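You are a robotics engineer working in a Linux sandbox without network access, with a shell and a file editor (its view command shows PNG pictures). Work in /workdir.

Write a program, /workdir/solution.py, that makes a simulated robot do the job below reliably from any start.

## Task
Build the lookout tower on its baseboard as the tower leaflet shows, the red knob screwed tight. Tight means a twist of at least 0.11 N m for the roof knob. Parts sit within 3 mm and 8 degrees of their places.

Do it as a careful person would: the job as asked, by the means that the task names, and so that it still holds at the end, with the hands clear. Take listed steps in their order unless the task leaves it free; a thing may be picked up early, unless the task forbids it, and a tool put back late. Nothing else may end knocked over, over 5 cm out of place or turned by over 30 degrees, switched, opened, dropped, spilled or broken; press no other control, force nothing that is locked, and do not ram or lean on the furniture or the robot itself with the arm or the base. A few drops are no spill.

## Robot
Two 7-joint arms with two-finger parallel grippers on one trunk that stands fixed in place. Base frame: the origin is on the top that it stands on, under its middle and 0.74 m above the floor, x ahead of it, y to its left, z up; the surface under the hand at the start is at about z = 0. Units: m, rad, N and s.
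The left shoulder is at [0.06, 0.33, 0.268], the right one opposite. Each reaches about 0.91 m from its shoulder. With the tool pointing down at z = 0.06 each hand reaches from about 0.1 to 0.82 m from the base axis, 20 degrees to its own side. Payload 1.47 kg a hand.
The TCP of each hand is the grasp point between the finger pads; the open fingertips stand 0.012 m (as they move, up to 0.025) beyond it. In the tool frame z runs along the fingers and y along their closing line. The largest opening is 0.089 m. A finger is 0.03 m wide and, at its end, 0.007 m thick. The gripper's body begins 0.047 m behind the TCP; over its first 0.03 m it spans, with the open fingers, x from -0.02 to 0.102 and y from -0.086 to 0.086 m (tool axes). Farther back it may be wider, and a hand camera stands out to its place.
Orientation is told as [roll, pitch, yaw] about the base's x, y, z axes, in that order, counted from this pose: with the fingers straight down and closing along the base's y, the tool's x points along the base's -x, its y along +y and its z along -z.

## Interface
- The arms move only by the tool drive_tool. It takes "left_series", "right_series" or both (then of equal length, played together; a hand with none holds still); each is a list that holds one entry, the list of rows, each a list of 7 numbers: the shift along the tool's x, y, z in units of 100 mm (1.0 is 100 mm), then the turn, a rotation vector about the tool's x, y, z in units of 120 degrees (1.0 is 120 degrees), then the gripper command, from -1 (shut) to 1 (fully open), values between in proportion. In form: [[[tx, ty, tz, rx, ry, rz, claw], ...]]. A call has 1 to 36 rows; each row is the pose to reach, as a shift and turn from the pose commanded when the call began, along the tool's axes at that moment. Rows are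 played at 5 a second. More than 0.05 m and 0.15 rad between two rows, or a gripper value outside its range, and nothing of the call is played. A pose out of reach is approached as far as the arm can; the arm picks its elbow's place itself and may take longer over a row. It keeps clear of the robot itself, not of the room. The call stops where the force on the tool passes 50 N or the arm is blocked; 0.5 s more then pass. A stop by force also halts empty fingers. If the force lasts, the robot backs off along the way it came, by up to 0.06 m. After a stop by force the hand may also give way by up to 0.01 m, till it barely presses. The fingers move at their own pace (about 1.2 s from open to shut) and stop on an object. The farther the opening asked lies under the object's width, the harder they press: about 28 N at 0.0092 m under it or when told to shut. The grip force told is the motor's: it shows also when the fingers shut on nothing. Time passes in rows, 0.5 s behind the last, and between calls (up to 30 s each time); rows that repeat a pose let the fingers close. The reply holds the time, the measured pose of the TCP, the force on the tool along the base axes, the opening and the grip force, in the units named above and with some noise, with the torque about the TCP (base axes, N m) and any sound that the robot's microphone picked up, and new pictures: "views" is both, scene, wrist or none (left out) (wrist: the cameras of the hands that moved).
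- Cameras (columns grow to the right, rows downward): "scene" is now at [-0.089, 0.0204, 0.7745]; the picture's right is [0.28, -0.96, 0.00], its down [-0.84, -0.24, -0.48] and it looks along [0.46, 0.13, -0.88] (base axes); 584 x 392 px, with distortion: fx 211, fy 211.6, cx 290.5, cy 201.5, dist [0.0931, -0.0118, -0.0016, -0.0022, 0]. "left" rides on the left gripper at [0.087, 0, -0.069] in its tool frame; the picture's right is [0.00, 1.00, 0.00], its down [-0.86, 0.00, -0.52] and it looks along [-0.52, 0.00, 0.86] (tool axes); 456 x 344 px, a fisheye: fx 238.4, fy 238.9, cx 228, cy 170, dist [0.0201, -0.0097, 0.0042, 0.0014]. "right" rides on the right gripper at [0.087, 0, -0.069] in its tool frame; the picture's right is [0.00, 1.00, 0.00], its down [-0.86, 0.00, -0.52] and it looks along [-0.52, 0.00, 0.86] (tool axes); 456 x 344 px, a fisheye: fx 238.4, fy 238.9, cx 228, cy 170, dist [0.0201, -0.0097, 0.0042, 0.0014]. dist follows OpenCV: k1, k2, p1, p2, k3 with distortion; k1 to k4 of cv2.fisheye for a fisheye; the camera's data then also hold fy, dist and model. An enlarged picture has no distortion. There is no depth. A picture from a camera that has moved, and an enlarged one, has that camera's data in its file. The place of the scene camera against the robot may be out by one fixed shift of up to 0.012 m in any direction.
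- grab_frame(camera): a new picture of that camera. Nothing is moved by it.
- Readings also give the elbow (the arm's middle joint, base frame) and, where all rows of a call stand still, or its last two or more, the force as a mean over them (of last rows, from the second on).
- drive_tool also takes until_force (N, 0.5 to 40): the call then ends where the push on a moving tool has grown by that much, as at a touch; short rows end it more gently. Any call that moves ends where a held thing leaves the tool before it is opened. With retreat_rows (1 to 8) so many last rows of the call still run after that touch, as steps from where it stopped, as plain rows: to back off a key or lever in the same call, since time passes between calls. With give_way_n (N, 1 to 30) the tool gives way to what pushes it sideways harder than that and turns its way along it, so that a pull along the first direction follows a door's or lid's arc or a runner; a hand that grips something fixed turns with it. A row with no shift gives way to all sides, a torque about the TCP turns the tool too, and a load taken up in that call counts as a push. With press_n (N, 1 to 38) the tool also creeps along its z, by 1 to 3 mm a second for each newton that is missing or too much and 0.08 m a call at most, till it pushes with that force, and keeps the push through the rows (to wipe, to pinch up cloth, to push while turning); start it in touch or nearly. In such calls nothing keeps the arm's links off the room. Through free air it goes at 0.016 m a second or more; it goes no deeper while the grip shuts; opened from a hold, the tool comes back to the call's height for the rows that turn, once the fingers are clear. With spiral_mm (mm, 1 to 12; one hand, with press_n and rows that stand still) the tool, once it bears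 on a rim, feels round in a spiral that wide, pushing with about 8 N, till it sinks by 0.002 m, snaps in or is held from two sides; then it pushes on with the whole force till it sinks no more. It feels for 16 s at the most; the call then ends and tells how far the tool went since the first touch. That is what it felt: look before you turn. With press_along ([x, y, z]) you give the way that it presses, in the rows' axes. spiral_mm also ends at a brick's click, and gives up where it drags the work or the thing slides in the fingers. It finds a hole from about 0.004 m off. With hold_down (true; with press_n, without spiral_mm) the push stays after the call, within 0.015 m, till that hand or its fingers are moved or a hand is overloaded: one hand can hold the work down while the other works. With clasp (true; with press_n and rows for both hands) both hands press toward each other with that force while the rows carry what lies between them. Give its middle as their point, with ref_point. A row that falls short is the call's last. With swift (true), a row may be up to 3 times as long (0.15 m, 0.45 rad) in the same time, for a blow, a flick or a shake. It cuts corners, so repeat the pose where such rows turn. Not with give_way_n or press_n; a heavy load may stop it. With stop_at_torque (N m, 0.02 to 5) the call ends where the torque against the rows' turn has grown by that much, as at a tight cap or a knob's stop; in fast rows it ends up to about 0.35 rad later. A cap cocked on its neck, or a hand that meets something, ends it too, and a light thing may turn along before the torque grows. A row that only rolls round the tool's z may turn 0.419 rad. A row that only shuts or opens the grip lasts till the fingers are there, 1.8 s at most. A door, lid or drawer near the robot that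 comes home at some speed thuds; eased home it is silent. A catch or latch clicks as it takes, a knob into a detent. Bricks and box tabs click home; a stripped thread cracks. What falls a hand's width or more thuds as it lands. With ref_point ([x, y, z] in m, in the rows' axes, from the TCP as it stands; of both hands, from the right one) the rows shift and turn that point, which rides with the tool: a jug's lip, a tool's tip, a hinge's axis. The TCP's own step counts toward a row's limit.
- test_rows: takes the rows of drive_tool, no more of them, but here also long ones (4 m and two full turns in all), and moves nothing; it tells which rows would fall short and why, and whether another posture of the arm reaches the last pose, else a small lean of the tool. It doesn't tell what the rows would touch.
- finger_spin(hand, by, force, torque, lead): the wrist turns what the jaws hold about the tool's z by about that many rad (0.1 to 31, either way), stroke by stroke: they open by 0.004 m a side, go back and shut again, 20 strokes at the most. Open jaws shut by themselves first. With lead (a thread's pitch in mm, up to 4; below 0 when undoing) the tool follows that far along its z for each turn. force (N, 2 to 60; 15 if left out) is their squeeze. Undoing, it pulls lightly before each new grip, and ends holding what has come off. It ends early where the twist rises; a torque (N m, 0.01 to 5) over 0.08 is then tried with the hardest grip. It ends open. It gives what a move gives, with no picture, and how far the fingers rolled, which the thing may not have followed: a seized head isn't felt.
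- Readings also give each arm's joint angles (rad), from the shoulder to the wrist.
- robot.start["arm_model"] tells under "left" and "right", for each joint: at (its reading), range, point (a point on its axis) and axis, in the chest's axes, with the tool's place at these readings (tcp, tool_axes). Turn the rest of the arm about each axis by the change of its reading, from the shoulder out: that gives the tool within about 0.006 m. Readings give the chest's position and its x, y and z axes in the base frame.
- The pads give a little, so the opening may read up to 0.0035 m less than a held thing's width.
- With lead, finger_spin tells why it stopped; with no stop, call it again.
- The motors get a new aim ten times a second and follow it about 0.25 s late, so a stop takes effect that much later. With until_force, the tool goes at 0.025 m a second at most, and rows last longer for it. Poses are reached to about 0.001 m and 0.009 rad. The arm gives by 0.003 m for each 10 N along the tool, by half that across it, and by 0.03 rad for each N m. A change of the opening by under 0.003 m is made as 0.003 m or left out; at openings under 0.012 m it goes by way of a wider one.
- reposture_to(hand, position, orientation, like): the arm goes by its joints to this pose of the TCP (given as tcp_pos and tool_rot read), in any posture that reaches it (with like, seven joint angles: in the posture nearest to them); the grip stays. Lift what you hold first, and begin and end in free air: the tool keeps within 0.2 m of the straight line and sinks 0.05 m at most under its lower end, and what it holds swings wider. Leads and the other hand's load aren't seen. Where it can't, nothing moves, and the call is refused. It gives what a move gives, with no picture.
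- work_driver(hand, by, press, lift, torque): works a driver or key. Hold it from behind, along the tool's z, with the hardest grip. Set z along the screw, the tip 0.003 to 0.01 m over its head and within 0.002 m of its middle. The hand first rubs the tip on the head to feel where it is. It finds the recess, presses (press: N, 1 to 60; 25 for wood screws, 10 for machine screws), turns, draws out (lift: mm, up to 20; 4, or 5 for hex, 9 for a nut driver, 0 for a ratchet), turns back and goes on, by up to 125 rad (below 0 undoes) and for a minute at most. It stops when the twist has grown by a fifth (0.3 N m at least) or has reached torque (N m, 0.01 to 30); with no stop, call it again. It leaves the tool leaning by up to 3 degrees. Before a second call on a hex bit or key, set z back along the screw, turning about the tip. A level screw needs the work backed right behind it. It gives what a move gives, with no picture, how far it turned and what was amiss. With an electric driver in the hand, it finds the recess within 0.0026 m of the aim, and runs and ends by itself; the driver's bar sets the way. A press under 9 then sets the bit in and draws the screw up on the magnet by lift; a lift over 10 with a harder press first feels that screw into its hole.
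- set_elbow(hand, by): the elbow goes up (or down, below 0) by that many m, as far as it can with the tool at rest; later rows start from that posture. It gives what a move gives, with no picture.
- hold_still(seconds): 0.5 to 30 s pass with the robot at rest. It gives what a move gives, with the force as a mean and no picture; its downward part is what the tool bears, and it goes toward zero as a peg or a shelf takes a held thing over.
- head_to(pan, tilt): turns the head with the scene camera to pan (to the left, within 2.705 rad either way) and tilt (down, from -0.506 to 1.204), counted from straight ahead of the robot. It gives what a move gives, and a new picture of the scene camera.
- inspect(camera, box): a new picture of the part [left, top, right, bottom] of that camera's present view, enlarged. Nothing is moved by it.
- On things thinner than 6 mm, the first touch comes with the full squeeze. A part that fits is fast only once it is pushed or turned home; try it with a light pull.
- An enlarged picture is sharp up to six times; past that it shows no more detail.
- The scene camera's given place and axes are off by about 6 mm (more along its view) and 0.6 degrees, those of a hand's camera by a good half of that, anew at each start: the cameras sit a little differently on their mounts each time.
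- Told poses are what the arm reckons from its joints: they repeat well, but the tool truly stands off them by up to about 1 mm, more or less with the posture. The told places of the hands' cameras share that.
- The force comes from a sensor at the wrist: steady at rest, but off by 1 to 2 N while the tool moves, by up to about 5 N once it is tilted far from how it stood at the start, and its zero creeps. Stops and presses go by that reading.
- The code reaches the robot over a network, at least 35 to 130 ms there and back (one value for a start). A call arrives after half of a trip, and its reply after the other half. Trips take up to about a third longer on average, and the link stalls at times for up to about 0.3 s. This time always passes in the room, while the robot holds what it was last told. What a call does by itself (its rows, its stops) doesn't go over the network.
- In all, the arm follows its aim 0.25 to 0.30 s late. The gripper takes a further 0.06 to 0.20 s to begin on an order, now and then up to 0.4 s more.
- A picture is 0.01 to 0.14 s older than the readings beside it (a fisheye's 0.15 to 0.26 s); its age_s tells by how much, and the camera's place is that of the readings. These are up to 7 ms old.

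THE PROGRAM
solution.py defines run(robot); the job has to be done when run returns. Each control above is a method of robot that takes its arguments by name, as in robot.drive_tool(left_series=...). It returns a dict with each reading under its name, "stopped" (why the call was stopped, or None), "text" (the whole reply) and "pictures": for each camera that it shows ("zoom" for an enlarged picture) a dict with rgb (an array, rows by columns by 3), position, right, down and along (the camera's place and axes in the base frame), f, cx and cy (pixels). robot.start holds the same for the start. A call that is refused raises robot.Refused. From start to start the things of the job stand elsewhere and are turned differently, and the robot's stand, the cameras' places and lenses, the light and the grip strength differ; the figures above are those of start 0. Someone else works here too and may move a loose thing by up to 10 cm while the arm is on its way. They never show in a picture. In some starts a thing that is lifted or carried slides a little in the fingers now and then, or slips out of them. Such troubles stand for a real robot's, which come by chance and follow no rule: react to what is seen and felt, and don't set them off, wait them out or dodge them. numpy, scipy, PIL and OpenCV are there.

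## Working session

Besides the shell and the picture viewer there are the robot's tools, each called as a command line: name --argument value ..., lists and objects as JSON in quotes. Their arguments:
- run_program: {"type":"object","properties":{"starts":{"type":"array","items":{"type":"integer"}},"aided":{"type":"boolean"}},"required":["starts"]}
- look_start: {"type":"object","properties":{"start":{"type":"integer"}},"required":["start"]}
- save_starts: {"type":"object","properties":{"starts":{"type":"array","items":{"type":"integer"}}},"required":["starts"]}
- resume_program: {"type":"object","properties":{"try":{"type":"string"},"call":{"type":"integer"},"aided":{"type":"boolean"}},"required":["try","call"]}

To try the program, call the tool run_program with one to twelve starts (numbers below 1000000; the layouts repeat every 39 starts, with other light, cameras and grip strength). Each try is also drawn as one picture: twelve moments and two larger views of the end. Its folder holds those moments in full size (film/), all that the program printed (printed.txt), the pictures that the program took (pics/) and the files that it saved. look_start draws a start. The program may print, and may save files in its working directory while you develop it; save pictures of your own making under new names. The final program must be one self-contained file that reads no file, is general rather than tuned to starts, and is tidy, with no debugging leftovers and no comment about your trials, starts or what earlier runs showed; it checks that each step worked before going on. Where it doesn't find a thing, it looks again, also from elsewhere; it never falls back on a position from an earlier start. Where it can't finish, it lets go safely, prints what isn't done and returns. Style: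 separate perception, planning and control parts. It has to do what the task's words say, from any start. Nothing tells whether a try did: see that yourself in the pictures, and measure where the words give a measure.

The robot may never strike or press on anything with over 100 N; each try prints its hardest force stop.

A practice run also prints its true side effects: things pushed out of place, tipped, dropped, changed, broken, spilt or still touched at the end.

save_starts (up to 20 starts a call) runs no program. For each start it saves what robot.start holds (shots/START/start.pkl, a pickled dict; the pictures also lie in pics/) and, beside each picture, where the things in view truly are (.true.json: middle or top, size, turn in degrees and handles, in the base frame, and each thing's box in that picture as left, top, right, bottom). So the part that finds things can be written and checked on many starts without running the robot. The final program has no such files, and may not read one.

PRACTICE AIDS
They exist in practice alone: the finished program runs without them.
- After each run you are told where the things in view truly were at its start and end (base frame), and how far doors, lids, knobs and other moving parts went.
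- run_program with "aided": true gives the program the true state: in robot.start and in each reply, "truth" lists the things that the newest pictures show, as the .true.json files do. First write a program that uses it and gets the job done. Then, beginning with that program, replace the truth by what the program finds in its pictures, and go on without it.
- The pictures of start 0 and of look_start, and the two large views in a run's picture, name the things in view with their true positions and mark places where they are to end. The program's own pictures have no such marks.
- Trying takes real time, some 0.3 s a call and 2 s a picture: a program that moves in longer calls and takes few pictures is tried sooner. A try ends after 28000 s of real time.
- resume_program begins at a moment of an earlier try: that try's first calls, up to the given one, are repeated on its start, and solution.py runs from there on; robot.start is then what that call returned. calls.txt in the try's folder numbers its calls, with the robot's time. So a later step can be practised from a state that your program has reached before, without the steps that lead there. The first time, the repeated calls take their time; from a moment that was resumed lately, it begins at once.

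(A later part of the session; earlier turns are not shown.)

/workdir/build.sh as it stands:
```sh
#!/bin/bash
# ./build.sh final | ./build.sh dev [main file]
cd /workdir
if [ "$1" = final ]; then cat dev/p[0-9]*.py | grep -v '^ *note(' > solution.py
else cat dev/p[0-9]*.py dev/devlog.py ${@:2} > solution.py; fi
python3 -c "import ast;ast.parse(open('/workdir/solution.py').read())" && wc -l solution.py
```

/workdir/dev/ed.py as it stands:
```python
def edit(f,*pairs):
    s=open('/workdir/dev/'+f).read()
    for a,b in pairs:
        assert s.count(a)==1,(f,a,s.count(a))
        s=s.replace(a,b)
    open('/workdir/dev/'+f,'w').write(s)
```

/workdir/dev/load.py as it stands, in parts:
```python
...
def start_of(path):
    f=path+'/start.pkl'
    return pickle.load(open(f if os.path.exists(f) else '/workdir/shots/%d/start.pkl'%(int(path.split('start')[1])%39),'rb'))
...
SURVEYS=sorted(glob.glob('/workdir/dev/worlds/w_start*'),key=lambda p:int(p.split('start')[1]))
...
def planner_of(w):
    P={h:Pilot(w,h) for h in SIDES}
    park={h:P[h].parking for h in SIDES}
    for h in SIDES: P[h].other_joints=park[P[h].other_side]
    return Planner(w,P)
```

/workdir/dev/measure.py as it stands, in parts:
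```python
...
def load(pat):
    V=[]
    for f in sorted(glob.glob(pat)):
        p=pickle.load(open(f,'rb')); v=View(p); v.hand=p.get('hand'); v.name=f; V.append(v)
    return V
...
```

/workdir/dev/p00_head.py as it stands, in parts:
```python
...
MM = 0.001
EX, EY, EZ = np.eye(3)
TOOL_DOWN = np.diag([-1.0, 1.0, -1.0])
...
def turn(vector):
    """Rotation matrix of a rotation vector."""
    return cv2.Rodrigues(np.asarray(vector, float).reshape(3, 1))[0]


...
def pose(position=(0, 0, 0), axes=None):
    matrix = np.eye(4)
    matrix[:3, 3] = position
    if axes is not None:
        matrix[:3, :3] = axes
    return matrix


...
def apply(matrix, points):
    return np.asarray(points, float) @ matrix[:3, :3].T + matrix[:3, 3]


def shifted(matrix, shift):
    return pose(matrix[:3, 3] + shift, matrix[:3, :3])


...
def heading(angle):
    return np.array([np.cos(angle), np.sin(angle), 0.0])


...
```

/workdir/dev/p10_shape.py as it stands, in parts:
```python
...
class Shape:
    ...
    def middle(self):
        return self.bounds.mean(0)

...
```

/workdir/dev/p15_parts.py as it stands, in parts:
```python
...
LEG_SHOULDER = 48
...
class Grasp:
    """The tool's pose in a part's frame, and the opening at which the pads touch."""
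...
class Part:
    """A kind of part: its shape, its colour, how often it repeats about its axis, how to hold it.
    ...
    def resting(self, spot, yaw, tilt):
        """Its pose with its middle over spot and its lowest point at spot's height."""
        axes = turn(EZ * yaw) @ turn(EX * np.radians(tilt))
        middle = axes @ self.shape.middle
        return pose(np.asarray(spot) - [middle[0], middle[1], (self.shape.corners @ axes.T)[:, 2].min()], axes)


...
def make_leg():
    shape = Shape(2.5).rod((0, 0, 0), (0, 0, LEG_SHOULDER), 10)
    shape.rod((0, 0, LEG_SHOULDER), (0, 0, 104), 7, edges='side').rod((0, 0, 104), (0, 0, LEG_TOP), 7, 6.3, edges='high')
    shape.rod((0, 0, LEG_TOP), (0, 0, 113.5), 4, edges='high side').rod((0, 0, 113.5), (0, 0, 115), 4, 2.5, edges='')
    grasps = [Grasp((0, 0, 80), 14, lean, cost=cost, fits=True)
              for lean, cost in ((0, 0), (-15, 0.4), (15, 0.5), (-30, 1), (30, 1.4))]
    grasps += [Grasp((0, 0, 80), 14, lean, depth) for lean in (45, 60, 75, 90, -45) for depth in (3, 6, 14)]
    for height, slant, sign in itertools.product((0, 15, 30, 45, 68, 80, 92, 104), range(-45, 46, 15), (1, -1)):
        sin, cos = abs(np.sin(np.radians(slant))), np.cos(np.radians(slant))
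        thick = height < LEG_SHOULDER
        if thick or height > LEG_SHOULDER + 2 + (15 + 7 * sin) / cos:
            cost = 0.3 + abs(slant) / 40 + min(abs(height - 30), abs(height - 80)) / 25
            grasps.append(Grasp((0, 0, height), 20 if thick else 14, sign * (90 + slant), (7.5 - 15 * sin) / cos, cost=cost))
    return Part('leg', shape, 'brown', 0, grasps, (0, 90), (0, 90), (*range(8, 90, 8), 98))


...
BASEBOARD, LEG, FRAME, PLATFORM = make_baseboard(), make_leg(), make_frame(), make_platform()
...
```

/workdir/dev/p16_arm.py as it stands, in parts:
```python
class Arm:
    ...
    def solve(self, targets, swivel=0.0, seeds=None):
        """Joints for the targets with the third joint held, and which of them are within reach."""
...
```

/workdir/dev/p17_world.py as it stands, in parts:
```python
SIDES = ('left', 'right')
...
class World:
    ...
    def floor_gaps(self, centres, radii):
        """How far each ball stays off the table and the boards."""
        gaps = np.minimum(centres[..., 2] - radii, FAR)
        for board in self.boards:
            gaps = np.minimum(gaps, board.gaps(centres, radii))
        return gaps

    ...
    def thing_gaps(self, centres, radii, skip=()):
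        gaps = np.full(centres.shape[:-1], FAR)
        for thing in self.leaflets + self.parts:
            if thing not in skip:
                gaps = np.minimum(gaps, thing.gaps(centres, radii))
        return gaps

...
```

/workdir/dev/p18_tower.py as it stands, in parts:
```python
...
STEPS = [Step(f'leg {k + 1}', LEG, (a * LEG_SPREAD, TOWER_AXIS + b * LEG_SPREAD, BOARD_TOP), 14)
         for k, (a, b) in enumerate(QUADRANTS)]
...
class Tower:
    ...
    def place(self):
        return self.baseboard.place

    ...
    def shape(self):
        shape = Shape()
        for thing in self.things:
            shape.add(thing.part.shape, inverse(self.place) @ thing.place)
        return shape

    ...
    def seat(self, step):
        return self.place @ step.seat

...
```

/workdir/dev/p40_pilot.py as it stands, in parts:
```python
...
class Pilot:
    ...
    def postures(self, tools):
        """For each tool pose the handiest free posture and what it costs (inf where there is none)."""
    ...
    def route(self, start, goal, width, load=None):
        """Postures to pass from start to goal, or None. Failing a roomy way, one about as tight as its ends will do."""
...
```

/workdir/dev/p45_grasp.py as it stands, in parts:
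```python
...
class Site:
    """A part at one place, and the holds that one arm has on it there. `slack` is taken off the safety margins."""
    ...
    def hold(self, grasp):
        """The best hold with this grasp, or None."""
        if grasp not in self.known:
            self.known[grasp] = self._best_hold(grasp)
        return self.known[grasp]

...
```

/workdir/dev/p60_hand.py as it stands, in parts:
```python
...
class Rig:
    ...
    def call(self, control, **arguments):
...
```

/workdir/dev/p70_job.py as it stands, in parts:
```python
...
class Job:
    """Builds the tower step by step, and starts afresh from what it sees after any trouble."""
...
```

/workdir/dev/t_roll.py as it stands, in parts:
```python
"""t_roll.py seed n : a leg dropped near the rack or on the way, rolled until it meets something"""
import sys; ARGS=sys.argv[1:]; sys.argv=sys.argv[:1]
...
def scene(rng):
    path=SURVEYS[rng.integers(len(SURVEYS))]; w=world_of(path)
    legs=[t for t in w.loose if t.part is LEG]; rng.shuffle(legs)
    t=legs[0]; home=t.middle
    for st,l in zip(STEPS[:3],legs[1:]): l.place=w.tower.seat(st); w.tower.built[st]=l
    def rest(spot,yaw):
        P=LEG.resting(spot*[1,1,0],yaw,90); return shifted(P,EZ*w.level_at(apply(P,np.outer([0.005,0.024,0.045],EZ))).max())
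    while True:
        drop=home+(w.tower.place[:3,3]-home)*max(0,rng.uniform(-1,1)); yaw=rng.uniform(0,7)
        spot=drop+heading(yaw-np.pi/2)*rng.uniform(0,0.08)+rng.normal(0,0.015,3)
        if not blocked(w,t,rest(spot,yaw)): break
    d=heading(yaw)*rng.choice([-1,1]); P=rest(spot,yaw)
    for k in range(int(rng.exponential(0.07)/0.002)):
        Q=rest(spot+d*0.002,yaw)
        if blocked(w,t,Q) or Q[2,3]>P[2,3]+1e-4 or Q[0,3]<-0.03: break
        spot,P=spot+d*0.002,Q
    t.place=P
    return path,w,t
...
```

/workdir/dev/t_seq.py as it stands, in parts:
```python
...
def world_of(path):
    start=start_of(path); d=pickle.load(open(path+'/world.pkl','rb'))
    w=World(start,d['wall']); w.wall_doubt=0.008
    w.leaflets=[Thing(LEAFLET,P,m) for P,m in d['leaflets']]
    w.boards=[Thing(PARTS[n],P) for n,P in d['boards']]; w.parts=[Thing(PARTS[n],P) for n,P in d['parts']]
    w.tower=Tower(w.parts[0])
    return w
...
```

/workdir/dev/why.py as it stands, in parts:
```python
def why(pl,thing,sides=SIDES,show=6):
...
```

```bash
cd /workdir/dev; python3 - <<'E'
from ed import edit
edit('p15_parts.py',
("""    return Part('leg', shape,""","""    grasps += [Grasp((0, 0, LEG_SHOULDER / 2), LEG_SHOULDER, 0, -6.7, aside, cost=2.5 + abs(aside) / 20, roll=roll)
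               for roll in (-90, 90) for aside in (0, -9, 9)]
    return Part('leg', shape,"""))
edit('t_roll.py',("rng.exponential(0.07)","rng.exponential(0.2)"))
E
cd ..; export OMP_NUM_THREADS=1 OPENBLAS_NUM_THREADS=1; (timeout 560 python3 dev/t_roll.py 1 60 > /tmp/roll1.txt 2>&1 &) ; timeout 560 python3 dev/t_roll.py 2 60 > /tmp/roll2.txt 2>&1; grep -c "^[0-9]" /tmp/roll?.txt; grep -E "NOPLAN|wall 0.0[0-3]|/(5|6|7)[0-9]/" /tmp/roll1.txt /tmp/roll2.txt | cut -c6-
```

```text
/tmp/roll1.txt:37
/tmp/roll2.txt:35
roll1.txt:31 5 [0.195 0.351 0.019] [-0.3  0.9] r [0.16 0.14] wall 0.2 leg l 30°/76/0.4>15°/76/0.1 REST[0.33 0.09]t90 31s
roll1.txt:35 8 [0.26 0.23 0.01] [ 1. -0.] r [0.17 0.28] wall 0.42 leg l 30°/76/0.8>0°/76/0.1 REST[0.42 0.1 ]t90 80s
roll2.txt:3 17 [0.15  0.268 0.019] [-1.  -0.1] r [0.16 0.08] wall 0.28 ladde l 45°/68/0.3>45°/68/0.1 REST[0.26 0.2 ]t0 4s
roll2.txt:18 12 [0.268 0.428 0.019] [0.8 0.6] r [0.17 0.29] wall 0.22 ladde l 17°/68/0.7>75°/68/1.2 REST[0.38 0.2 ]t0 2s
roll2.txt:22 30 [0.157 0.139 0.01 ] [0.7 0.7] r [0.24 0.2 ] wall 0.41 leg l 30°/76/0.2>15°/76/0.1 REST[0.3  0.12]t90 69s
roll2.txt:24 12 [0.317 0.381 0.019] [ 0.9 -0.4] r [0.22 0.31] wall 0.27 ladde l 17°/68/0.7>75°/68/1.2 REST[0.38 0.2 ]t0 2s
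roll2.txt:33 12 [0.338 0.068 0.032] [ 0.9 -0.3] r [0.33 0.43] wall 0.58 ladde l 17°/68/0.7>75°/68/1.8 REST[0.28 0.3 ]t0 3s
```

```bash
cd /workdir; cat > dev/t_edge.py <<'E'
"""t_edge.py kind seed n : a part lying against the wall, a leaflet, an arm's foot, the pole or the baseboard"""
import sys; ARGS=sys.argv[1:]; sys.argv=sys.argv[:1]
exec(open('/workdir/dev/t_seq.py').read().split("if __name__")[0]); exec(open('/workdir/dev/why.py').read())
rng=np.random.default_rng(int(ARGS[1]))
def blocked(w,t,P):
    sk=apply(P,t.part.shape.skin)
    col=min(np.linalg.norm(sk[:,:2]-a.shoulder[:2],axis=1).min()-0.063 for a in w.arms.values())
    pole=np.linalg.norm(sk[:,:2],axis=1).min()-0.05
    return min(col,pole,w.wall-sk[:,1].max(),w.thing_gaps(sk,0.0,[t]).min()+0.002,w.floor_gaps(sk+EZ*0.001,0.0).min()+0.0005)<0
def scene(rng,kind):
  while True:
    path=SURVEYS[rng.integers(len(SURVEYS))]; w=world_of(path)
    legs=[t for t in w.loose if t.part is LEG]; rng.shuffle(legs); t=legs[0]
    for st,l in zip(STEPS[:3],legs[1:]): l.place=w.tower.seat(st); w.tower.built[st]=l
    if kind=='wall': a=np.pi/2+rng.normal(0,0.08); spot=np.array([rng.uniform(0.05,0.45),w.wall-0.04,0])
    if kind=='leaf': a=rng.normal(0,0.08); spot=np.array([0.475,w.wall-rng.uniform(0.1,0.7),0])
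    if kind=='foot': b=rng.uniform(-1.5,1.5); a=b+np.pi+rng.normal(0,0.25); spot=w.arms['left'].shoulder*[1,1,0]+0.09*heading(b)
    if kind=='pole': b=rng.uniform(-0.3,1.3); a=b+np.pi+rng.normal(0,0.25); spot=0.09*heading(b)
    yaw=a+np.pi*rng.integers(2); P=LEG.resting(spot,yaw,90)
    if blocked(w,t,P): continue
    for k in range(60):
        Q=shifted(P,heading(a)*0.001)
        if blocked(w,t,Q): break
        P=Q
    t.place=P
    return path,w,t
if __name__=='__main__':
 for kind in ARGS[0].split(','):
  for n in range(int(ARGS[2])):
    path,w,t=scene(rng,kind)
    if len(ARGS)>3 and str(n) not in ARGS[3:]: continue
    pl=planner_of(w); t0=time.time()
    res=[]
    for slack in (0,4*MM):
        hs=[(h.cost+g.cost,s,g,h) for s in SIDES for S in [Site(pl.pilots[s],t,t.place,slack=slack)] for g in LEG.grasps for h in [S.hold(g)] if h]
        hs=sorted(hs,key=lambda e:e[0]); ok=next((e for e in hs[:8] if pl.pilots[e[1]].route(pl.pilots[e[1]].parking,e[3].high,e[3].opening)),None)
        res.append((len(hs),ok and (ok[1][0],round(ok[2].width/MM),round(float(ok[0]),1))))
        if ok: break
    print(kind,n,path.split('start')[1],t.middle.round(3),t.place[:2,2].round(1),'wall',round(w.wall,2),res,'' if ok else 'NOHOLD',f'{time.time()-t0:.0f}s',flush=True)
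    if not ok: why(pl,t,show=0)
E
export OMP_NUM_THREADS=1 OPENBLAS_NUM_THREADS=1; (timeout 400 python3 dev/t_edge.py foot,pole 1 16 > /tmp/e1.txt 2>&1 &) ; timeout 400 python3 dev/t_edge.py wall,leaf 1 14 > /tmp/e2.txt 2>&1; sleep 20; cat /tmp/e2.txt /tmp/e1.txt
```

```text
wall 0 18 [0.429 0.69  0.01 ] [1. 0.] wall 0.7 [(0, None), (1, ('l', 48, 3.8))]  0s
wall 1 12 [0.269 0.637 0.01 ] [-1. -0.] wall 0.65 [(0, None), (1, ('l', 48, 4.1))]  0s
wall 2 3 [0.181 0.64  0.01 ] [1. 0.] wall 0.65 [(0, None), (0, None)] NOHOLD 0s
left {'floor': 17, 'around': 113}
right {'floor': 17, 'around': 113}
wall 3 30 [0.211 0.54  0.01 ] [1. 0.] wall 0.55 [(0, None), (0, None)] NOHOLD 0s
left {'floor': 17, 'around': 113}
right {'floor': 17, 'around': 113}
wall 4 35 [0.162 0.64  0.01 ] [1. 0.] wall 0.65 [(0, None), (0, None)] NOHOLD 0s
left {'floor': 17, 'around': 113}
right {'floor': 17, 'around': 113}
wall 5 18 [0.27  0.686 0.01 ] [-1.   0.2] wall 0.7 [(1, ('l', 48, 5.0))]  0s
wall 6 10 [0.097 0.739 0.01 ] [ 1. -0.] wall 0.75 [(0, None), (0, None)] NOHOLD 0s
left {'floor': 17, 'around': 113}
right {'floor': 17, 'around': 113}
wall 7 24 [0.064 0.637 0.01 ] [-1.  -0.1] wall 0.65 [(0, None), (0, None)] NOHOLD 0s
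left {'floor': 17, 'around': 113}
right {'floor': 17, 'around': 113}
wall 8 20 [0.391 0.69  0.01 ] [1. 0.] wall 0.7 [(0, None), (1, ('l', 48, 3.9))]  0s
wall 9 8 [0.351 0.639 0.01 ] [-1. -0.] wall 0.65 [(0, None), (1, ('l', 48, 3.8))]  0s
wall 10 2 [0.363 0.535 0.01 ] [-1.  -0.1] wall 0.55 [(0, None), (1, ('l', 48, 3.7))]  0s
wall 11 7 [0.39  0.736 0.01 ] [-1.  -0.1] wall 0.75 [(0, None), (1, ('l', 48, 3.8))]  0s
wall 12 33 [0.054 0.738 0.01 ] [ 1. -0.] wall 0.75 [(0, None), (0, None)] NOHOLD 0s
left {'floor': 17, 'around': 113}
right {'floor': 17, 'around': 113}
wall 13 32 [0.165 0.635 0.01 ] [ 1.  -0.1] wall 0.65 [(0, None), (0, None)] NOHOLD 0s
left {'floor': 17, 'around': 113}
right {'floor': 17, 'around': 113}
leaf 0 8 [0.5   0.456 0.01 ] [0.1 1. ] wall 0.65 [(1, ('l', 48, 3.8))]  0s
leaf 1 1 [0.502 0.195 0.01 ] [0.1 1. ] wall 0.65 [(12, ('r', 48, 2.7))]  1s
leaf 2 0 [0.502 0.115 0.01 ] [0.1 1. ] wall 0.75 [(2, ('r', 48, 3.7))]  0s
leaf 3 2 [0.5   0.323 0.01 ] [-0.  1.] wall 0.55 [(0, None), (1, ('r', 48, 4.2))]  1s
leaf 4 32 [0.502 0.324 0.01 ] [0.1 1. ] wall 0.65 [(0, None), (1, ('r', 48, 4.3))]  1s
leaf 5 29 [0.496 0.414 0.01 ] [-0.1  1. ] wall 0.75 [(0, None), (0, None)] NOHOLD 0s
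left {'floor': 19, 'around': 111}
right {'floor': 19, 'around': 111}
leaf 6 0 [0.491 0.267 0.01 ] [-0.2 -1. ] wall 0.75 [(12, ('l', 14, 1.5))]  2s
leaf 7 29 [0.498 0.392 0.01 ] [-0.  1.] wall 0.75 [(0, None), (0, None)] NOHOLD 0s
left {'floor': 17, 'around': 113}
right {'floor': 17, 'around': 113}
leaf 8 34 [0.498 0.499 0.01 ] [ 0.1 -1. ] wall 0.75 [(5, ('l', 48, 3.5))]  1s
leaf 9 2 [0.497 0.374 0.01 ] [-0.1  1. ] wall 0.55 [(4, ('l', 48, 2.9))]  1s
leaf 10 5 [0.5   0.096 0.01 ] [0.1 1. ] wall 0.55 [(12, ('r', 48, 2.7))]  1s
leaf 11 17 [0.502 0.231 0.01 ] [ 0. -1.] wall 0.55 [(11, ('r', 48, 2.9))]  1s
leaf 12 5 [0.498 0.263 0.01 ] [-0.  1.] wall 0.55 [(2, ('r', 48, 3.5))]  0s
leaf 13 12 [0.503 0.074 0.01 ] [0. 1.] wall 0.65 [(8, ('r', 48, 2.9))]  0s
foot 0 18 [0.101 0.263 0.01 ] [1.  0.2] wall 0.7 [(0, None), (0, None)] NOHOLD 1s
left {'floor': 20, 'around': 107, 'reach': 3}
right {'floor': 20, 'around': 107, 'posture': 2, 'way': 1}
foot 1 12 [0.131 0.309 0.01 ] [-0.2 -1. ] wall 0.65 [(0, None), (0, None)] NOHOLD 0s
left {'floor': 19, 'around': 111}
right {'floor': 19, 'around': 111}
foot 2 3 [0.135 0.341 0.01 ] [0.1 1. ] wall 0.65 [(0, None), (0, None)] NOHOLD 0s
left {'floor': 17, 'around': 111, 'posture': 1, 'reach': 1}
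right {'floor': 17, 'around': 111, 'reach': 2}
foot 3 35 [0.113 0.381 0.01 ] [-0.6  0.8] wall 0.65 [(0, None), (0, None)] NOHOLD 0s
left {'floor': 22, 'around': 108}
right {'floor': 22, 'around': 108}
foot 4 18 [0.116 0.375 0.01 ] [ 0.6 -0.8] wall 0.7 [(0, None), (0, None)] NOHOLD 0s
left {'floor': 17, 'around': 113}
right {'floor': 17, 'around': 113}
foot 5 10 [0.144 0.33  0.01 ] [-0.5  0.8] wall 0.75 [(5, ('l', 20, 3.4))]  1s
foot 6 24 [0.086 0.401 0.01 ] [ 1.  -0.2] wall 0.65 [(0, None), (0, None)] NOHOLD 0s
left {'floor': 24, 'around': 106}
right {'floor': 24, 'around': 106}
foot 7 20 [0.13  0.366 0.01 ] [-0.1  1. ] wall 0.7 [(1, ('l', 14, 4.1))]  0s
foot 8 7 [0.087 0.26  0.01 ] [-1. -0.] wall 0.75 [(3, ('l', 20, 3.9))]  1s
foot 9 33 [0.117 0.284 0.01 ] [0.6 0.8] wall 0.75 [(0, None), (0, None)] NOHOLD 0s
left {'floor': 23, 'around': 107}
right {'floor': 23, 'around': 107}
foot 10 8 [0.075 0.403 0.01 ] [ 1.  -0.1] wall 0.65 [(0, None), (0, None)] NOHOLD 0s
left {'floor': 24, 'around': 106}
right {'floor': 24, 'around': 106}
foot 11 0 [0.1  0.39 0.01] [ 0.8 -0.6] wall 0.75 [(0, None), (0, None)] NOHOLD 0s
left {'floor': 17, 'around': 113}
right {'floor': 17, 'around': 113}
foot 12 2 [0.112 0.39  0.01 ] [ 0.4 -0.9] wall 0.55 [(0, None), (0, None)] NOHOLD 0s
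left {'floor': 24, 'around': 106}
right {'floor': 24, 'around': 106}
foot 13 29 [0.102 0.268 0.01 ] [-0.8 -0.6] wall 0.75 [(0, None), (0, None)] NOHOLD 0s
left {'floor': 24, 'around': 106}
right {'floor': 24, 'around': 106}
foot 14 0 [0.088 0.262 0.01 ] [0.9 0.3] wall 0.75 [(0, None), (0, None)] NOHOLD 0s
left {'floor': 17, 'around': 113}
right {'floor': 17, 'around': 113}
foot 15 29 [0.124 0.365 0.01 ] [ 0.3 -1. ] wall 0.75 [(1, ('l', 20, 4.1))]  0s
pole 0 33 [0.06  0.012 0.01 ] [ 0.3 -0.9] wall 0.75 [(0, None), (0, None)] NOHOLD 0s
left {'floor': 17, 'around': 113}
right {'floor': 17, 'around': 113}
pole 1 34 [0.06  0.006 0.01 ] [-0.1  1. ] wall 0.75 [(0, None), (0, None)] NOHOLD 0s
left {'floor': 17, 'around': 113}
right {'floor': 17, 'around': 113}
pole 2 2 [0.041 0.044 0.01 ] [ 0.7 -0.7] wall 0.55 [(0, None), (0, None)] NOHOLD 1s
left {'floor': 17, 'around': 113}
right {'floor': 17, 'around': 113}
pole 3 5 [0.059 0.022 0.01 ] [ 0.6 -0.8] wall 0.55 [(4, ('l', 14, 5.2))]  1s
pole 4 17 [0.075 0.023 0.01 ] [-0.9  0.5] wall 0.55 [(15, ('l', 20, 3.3))]  2s
pole 5 5 [0.058 0.016 0.01 ] [-0.1 -1. ] wall 0.55 [(0, None), (0, None)] NOHOLD 1s
left {'floor': 17, 'around': 108, 'reach': 5}
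right {'floor': 17, 'around': 108, 'reach': 2, 'posture': 3}
pole 6 12 [0.038 0.048 0.01 ] [ 0.8 -0.5] wall 0.65 [(0, None), (0, None)] NOHOLD 0s
left {'floor': 17, 'around': 113}
right {'floor': 17, 'around': 113}
pole 7 27 [0.042 0.043 0.01 ] [ 0.7 -0.7] wall 0.65 [(0, None), (0, None)] NOHOLD 1s
left {'floor': 17, 'around': 113}
right {'floor': 17, 'around': 113}
pole 8 21 [ 0.06  -0.005  0.01 ] [0.1 1. ] wall 0.75 [(0, None), (0, None)] NOHOLD 0s
left {'floor': 17, 'around': 113}
right {'floor': 17, 'around': 113}
pole 9 10 [0.039 0.047 0.01 ] [ 0.9 -0.5] wall 0.75 [(0, None), (2, ('r', 14, 3.7))]  1s
pole 10 5 [0.063 0.018 0.01 ] [0.1 1. ] wall 0.55 [(0, None), (0, None)] NOHOLD 0s
left {'floor': 17, 'around': 108, 'reach': 5}
right {'floor': 17, 'around': 108, 'posture': 3, 'reach': 2}
pole 11 31 [0.058 0.003 0.01 ] [-0.1 -1. ] wall 0.55 [(0, None), (0, None)] NOHOLD 0s
left {'floor': 17, 'around': 110, 'reach': 3}
right {'floor': 17, 'around': 110, 'posture': 2, 'reach': 1}
pole 12 9 [0.018 0.057 0.01 ] [-1.   0.3] wall 0.55 [(0, None), (0, None)] NOHOLD 0s
left {'floor': 17, 'around': 113}
right {'floor': 17, 'around': 113}
pole 13 31 [0.059 0.01  0.01 ] [ 0.2 -1. ] wall 0.55 [(0, None), (0, None)] NOHOLD 0s
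left {'floor': 17, 'around': 113}
right {'floor': 17, 'around': 113}
pole 14 36 [0.032 0.049 0.01 ] [ 0.7 -0.7] wall 0.65 [(0, None), (0, None)] NOHOLD 1s
left {'floor': 17, 'around': 110, 'way': 3}
right {'floor': 17, 'around': 110, 'posture': 1, 'way': 2}
pole 15 33 [0.057 0.019 0.01 ] [-0.3  1. ] wall 0.75 [(0, None), (0, None)] NOHOLD 0s
left {'floor': 17, 'around': 113}
right {'floor': 17, 'around': 113}
```

save_starts --starts '[94]'

```text
shots/94: start.pkl, pics/000_scene.true.json, pics/000_right.true.json, pics/000_left.true.json
```

```bash
cd /workdir/dev; python3 - <<'E'
from ed import edit
edit('p15_parts.py',("for roll in (-90, 90) for aside in (0, -9, 9)]","for roll in (-90, 90) for aside in (0, -6, 6, -12, 12)]"))
E
cat > m_resume.py <<'E'

_init = Job.__init__
def _resumed_init(self, robot):
    class R:
        start = pickle.load(open('/workdir/shots/%d/start.pkl' % RESUME_START, 'rb'))
        def __getattr__(s, n): return getattr(robot, n)
    _init(self, R())
    for hand in self.hands.values():
        hand.rig.call('hold_still', seconds=0.5)
        hand.aim, hand.opening = hand.tool, hand.width
        hand.pilot.other_joints = hand.other.joints
Job.__init__ = _resumed_init
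RESUME_START = 94
E
cd ..; export OMP_NUM_THREADS=1 OPENBLAS_NUM_THREADS=1; timeout 400 python3 dev/t_edge.py wall,leaf 1 14 | grep -A2 NOHOLD; ./build.sh dev dev/m_resume.py; python3 - <<'E'
import pickle,glob
print(sorted(round((lambda w:(w-round(w/0.05)*0.05)*1000)(float(pickle.load(open(p+'/world.pkl','rb'))['wall'])),1) for p in glob.glob('/workdir/dev/worlds/w_start*')))
E
```

```text
wall 2 3 [0.181 0.64  0.01 ] [1. 0.] wall 0.65 [(0, None), (0, None)] NOHOLD 1s
left {'floor': 17, 'around': 116, 'way': 1}
right {'floor': 17, 'around': 116, 'reach': 1}
wall 3 30 [0.211 0.54  0.01 ] [1. 0.] wall 0.55 [(0, None), (0, None)] NOHOLD 0s
left {'floor': 17, 'around': 116, 'reach': 1}
right {'floor': 17, 'around': 116, 'reach': 1}
wall 4 35 [0.162 0.64  0.01 ] [1. 0.] wall 0.65 [(0, None), (0, None)] NOHOLD 1s
left {'floor': 17, 'around': 116, 'way': 1}
right {'floor': 17, 'around': 116, 'reach': 1}
--
wall 6 10 [0.097 0.739 0.01 ] [ 1. -0.] wall 0.75 [(0, None), (0, None)] NOHOLD 1s
left {'floor': 17, 'around': 116, 'way': 1}
right {'floor': 17, 'around': 116, 'reach': 1}
wall 7 24 [0.064 0.637 0.01 ] [-1.  -0.1] wall 0.65 [(0, None), (0, None)] NOHOLD 1s
left {'floor': 17, 'around': 116, 'way': 1}
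right {'floor': 17, 'around': 116, 'reach': 1}
--
wall 12 33 [0.054 0.738 0.01 ] [ 1. -0.] wall 0.75 [(0, None), (0, None)] NOHOLD 1s
left {'floor': 17, 'around': 116, 'way': 1}
right {'floor': 17, 'around': 116, 'reach': 1}
wall 13 32 [0.165 0.635 0.01 ] [ 1.  -0.1] wall 0.65 [(0, None), (0, None)] NOHOLD 1s
left {'floor': 17, 'around': 116, 'way': 1}
right {'floor': 17, 'around': 116, 'reach': 1}
--
leaf 5 29 [0.496 0.414 0.01 ] [-0.1  1. ] wall 0.75 [(0, None), (0, None)] NOHOLD 0s
left {'floor': 19, 'around': 115}
right {'floor': 19, 'around': 115}
--
leaf 7 29 [0.498 0.392 0.01 ] [-0.  1.] wall 0.75 [(0, None), (0, None)] NOHOLD 0s
left {'floor': 17, 'around': 117}
right {'floor': 17, 'around': 117}
2806 solution.py
[0.0, 0.0, 0.0, 0.0, 0.0, 0.0, 0.0, 0.0, 0.0, 0.0, 0.0, 0.0, 0.0, 0.0, 0.0, 0.0, 0.0, 0.0, 0.0, 0.0, 0.0, 0.0, 0.0, 0.0, 0.0, 0.0, 0.0, 0.0, 0.0, 0.0, 0.0, 0.0, 0.0, 0.0, 0.0, 0.0, 0.0, 0.0, 0.0]
```

```bash
cd /workdir; cat dev/p16_arm.py; cat > /tmp/k.py <<'E'
import sys; sys.argv=sys.argv[:1]
exec(open('/workdir/dev/t_seq.py').read().split("if __name__")[0])
w=world_of(SURVEYS[16]); pl=planner_of(w); P=pl.pilots['left']; A=P.arm
print(np.round([j['range'] for j in start_of(SURVEYS[16])['arm_model']['left']['joints']],2).tolist() if 'joints' in start_of(SURVEYS[16])['arm_model']['left'] else start_of(SURVEYS[16])['arm_model']['left'].keys())
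for wall in (0.55,0.65,0.75):
  for x in (0.05,0.1,0.15,0.2,0.25,0.3):
    row=[]
    for tilt in (22,30):
      for slant in (0,10,20,30,45):
        R=turn(EX*np.radians(tilt))@turn(EY*np.radians(slant))@turn(EZ*np.pi/2)@TOOL_DOWN
        T=pose(np.array([x,wall-0.022,0.01])-0.023*R[:,2],R)
        Ts=np.array([T,shifted(T,[0,-0.03,0.05])])
        j,c=P.postures(Ts); row.append(''.join('+' if np.isfinite(k) else 'c' if A.solve(t[None])[1][0] else '-' for k,t in zip(c,Ts)))
      row.append('|')
    print(wall,x,*row, R[:,0].round(1),R[:,2].round(1))
E
python3 /tmp/k.py
```

```text
class Arm:
    """Kinematics of one arm, for many postures at once."""

    REST = np.array([0.0, -0.4, 0.0, 2.2, 0.0, 1.25, 0.0])
    LIMIT_MARGIN = np.array([0.3, 0.3, 0.3, 0.12, 0.3, 0.3, 0.22])

    def __init__(self, model, chest):
        self.readings = np.array(model['at'])
        self.low, self.high = np.array(model['range']).T
        self.points = apply(chest, model['point'])
        self.axes = unit(np.array(model['axis']) @ chest[:3, :3].T)
        axes = Rotation.from_matrix(np.array(model['tool_axes']).T).as_matrix()
        self.tool = chest @ pose(model['tcp'], axes)
        self.shoulder = self.points[0]
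        self.crosses = np.array([np.cross(np.eye(3), axis) for axis in self.axes])

    def forward(self, joints):
        """Tool poses, joint points and joint axes."""
        change = np.atleast_2d(joints) - self.readings
        count = len(change)
        rotation, shift = np.tile(np.eye(3), (count, 1, 1)), np.zeros((count, 3))
        points, axes = np.zeros((count, 7, 3)), np.zeros((count, 7, 3))
        for k, cross in enumerate(self.crosses):
            points[:, k] = rotation @ self.points[k] + shift
            axes[:, k] = rotation @ self.axes[k]
            angle = change[:, k, None, None]
            rotation = rotation @ (np.eye(3) + np.sin(angle) * cross + (1 - np.cos(angle)) * (cross @ cross))
            shift = points[:, k] - rotation @ self.points[k]
        tools = np.tile(np.eye(4), (count, 1, 1))
        tools[:, :3, :3] = rotation @ self.tool[:3, :3]
        tools[:, :3, 3] = rotation @ self.tool[:3, 3] + shift
        return tools, points, axes

    def seeds(self, targets, swivel):
        joints = np.tile(self.REST, (len(targets), 1))
        joints[:, 2] = swivel
        tools, _, _ = self.forward(joints)
        bearings = [np.arctan2(*(t[:, :3, 3] - 0.25 * t[:, :3, 2] - self.shoulder)[:, 1::-1].T)
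                    for t in (targets, tools)]
        joints[:, 0] = wrap(bearings[0] - bearings[1]) * np.sign(self.axes[0, 2])
        return joints

    def solve(self, targets, swivel=0.0, seeds=None):
        """Joints for the targets with the third joint held, and which of them are within reach."""
        targets = np.asarray(targets).reshape(-1, 4, 4)
        joints = self.seeds(targets, swivel) if seeds is None else np.tile(seeds, (len(targets), 1)).astype(float)
        moving = [0, 1, 3, 4, 5]
        for _ in range(40):
            tools, points, axes = self.forward(joints)
            miss = np.hstack([targets[:, :3, 3] - tools[:, :3, 3],
                              0.3 * np.cross(tools[:, :3, 2], targets[:, :3, 2])])
            if np.abs(miss).max() < 2e-5:
                break
            sideways = axes - np.einsum('nkj,nj->nk', axes, tools[:, :3, 2])[..., None] * tools[:, None, :3, 2]
            rates = np.concatenate([np.cross(axes, tools[:, None, :3, 3] - points), 0.3 * sideways], 2)[:, moving]
            step = np.linalg.solve(rates @ rates.transpose(0, 2, 1) + 2e-4 * np.eye(5), rates @ miss[..., None])[..., 0]
            joints[:, moving] += step / np.maximum(np.abs(step).max(1, keepdims=True) / 0.35, 1)
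        now, wanted = tools[:, :3, 0], targets[:, :3, 0]
        roll = np.arctan2(np.einsum('nj,nj->n', np.cross(now, wanted), axes[:, 6]), np.einsum('nj,nj->n', now, wanted))
        joints[:, 6] = wrap(joints[:, 6] + roll) if seeds is None else joints[:, 6] + roll
        reached = (np.abs(miss).max(1) < 5e-4) & (np.einsum('nj,nj->n', tools[:, :3, 2], targets[:, :3, 2]) > 0)
        reached &= np.all((joints > self.low + self.LIMIT_MARGIN) & (joints < self.high - self.LIMIT_MARGIN), 1)
        return joints, reached

    def balls(self, joints):
        """Centres of balls along the links from the upper arm to the wrist, and their radii."""
        tools, points, axes = self.forward(joints)
        wrist, forearm = points[:, 4], axes[:, 4]
        bend = wrist + forearm * np.einsum('nj,nj->n', points[:, 3] - wrist, forearm)[:, None]
        flange = tools[:, :3, 3] - 0.16 * tools[:, :3, 2]
        knuckle = tools[:, :3, 3] - 0.25 * tools[:, :3, 2]
        centres = [(points[:, 1] + points[:, 2]) / 2, points[:, 2], points[:, 3], bend,
                   0.7 * bend + 0.3 * wrist, 0.45 * bend + 0.55 * wrist, 0.2 * bend + 0.8 * wrist,
                   wrist, knuckle, (knuckle + flange) / 2, flange]
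        return np.stack(centres, 1), np.array([90, 80, 110, 85, 65, 60, 65, 75, 60, 48, 45]) * MM

    def strain(self, joints):
        """A cost for postures near the joints' ends, with a straight or a twisted wrist, or stretched out."""
        room = np.minimum(joints - self.low, self.high - joints) - self.LIMIT_MARGIN
        return (2 * np.maximum(0.25 - room, 0).sum(1) + 2 * np.maximum(0.5 - np.abs(joints[:, 5]), 0)
                + 0.3 * np.maximum(np.abs(joints[:, 4]) - 1.2, 0) + 2 * np.maximum(0.8 - joints[:, 3], 0))

    def spare_roll(self, joints):
        """How much farther the last joint can turn the tool about its z."""
        forward = self.axes[6] @ self.tool[:3, 2] > 0
        return (self.high[6] - joints[6] if forward else joints[6] - self.low[6]) - self.LIMIT_MARGIN[6]

    @staticmethod
    def travel(a, b):
        return np.linalg.norm((np.asarray(b) - a) * [1, 1, 1, 1, 0.6, 0.6, 0.35], axis=-1)

dict_keys(['at', 'range', 'point', 'axis', 'slides', 'tcp', 'tool_axes'])
0.55 0.05 -- -- -- -- +- | -- -- -- -- +- | [-0.  -0.9 -0.5] [-0.7  0.4 -0.6]
0.55 0.1 -- -- -- -- ++ | -- -- -- -- ++ | [-0.  -0.9 -0.5] [-0.7  0.4 -0.6]
0.55 0.15 -- -- -- ++ ++ | -- -- -- ++ ++ | [-0.  -0.9 -0.5] [-0.7  0.4 -0.6]
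0.55 0.2 -- +- ++ ++ ++ | -- -- ++ ++ ++ | [-0.  -0.9 -0.5] [-0.7  0.4 -0.6]
0.55 0.25 +- ++ ++ ++ ++ | +- ++ ++ ++ ++ | [-0.  -0.9 -0.5] [-0.7  0.4 -0.6]
0.55 0.3 ++ ++ ++ ++ ++ | ++ ++ ++ ++ ++ | [-0.  -0.9 -0.5] [-0.7  0.4 -0.6]
0.65 0.05 -- c- c- c- cc | -- c- c- c- cc | [-0.  -0.9 -0.5] [-0.7  0.4 -0.6]
0.65 0.1 -- c- c- cc cc | -- c- c- cc cc | [-0.  -0.9 -0.5] [-0.7  0.4 -0.6]
0.65 0.15 c- c- cc cc cc | c- c- cc cc cc | [-0.  -0.9 -0.5] [-0.7  0.4 -0.6]
0.65 0.2 c- cc cc cc cc | c- cc cc cc cc | [-0.  -0.9 -0.5] [-0.7  0.4 -0.6]
0.65 0.25 cc cc cc cc cc | cc cc cc cc cc | [-0.  -0.9 -0.5] [-0.7  0.4 -0.6]
0.65 0.3 cc cc cc cc cc | cc cc cc cc cc | [-0.  -0.9 -0.5] [-0.7  0.4 -0.6]
0.75 0.05 -- cc cc cc cc | -- cc cc cc cc | [-0.  -0.9 -0.5] [-0.7  0.4 -0.6]
0.75 0.1 -c cc cc cc cc | -c cc cc cc cc | [-0.  -0.9 -0.5] [-0.7  0.4 -0.6]
0.75 0.15 cc cc cc cc cc | cc cc cc cc cc | [-0.  -0.9 -0.5] [-0.7  0.4 -0.6]
0.75 0.2 cc cc cc cc cc | cc cc cc cc cc | [-0.  -0.9 -0.5] [-0.7  0.4 -0.6]
0.75 0.25 cc cc cc cc cc | cc cc cc cc cc | [-0.  -0.9 -0.5] [-0.7  0.4 -0.6]
0.75 0.3 cc cc cc cc cc | cc cc cc cc cc | [-0.  -0.9 -0.5] [-0.7  0.4 -0.6]
```

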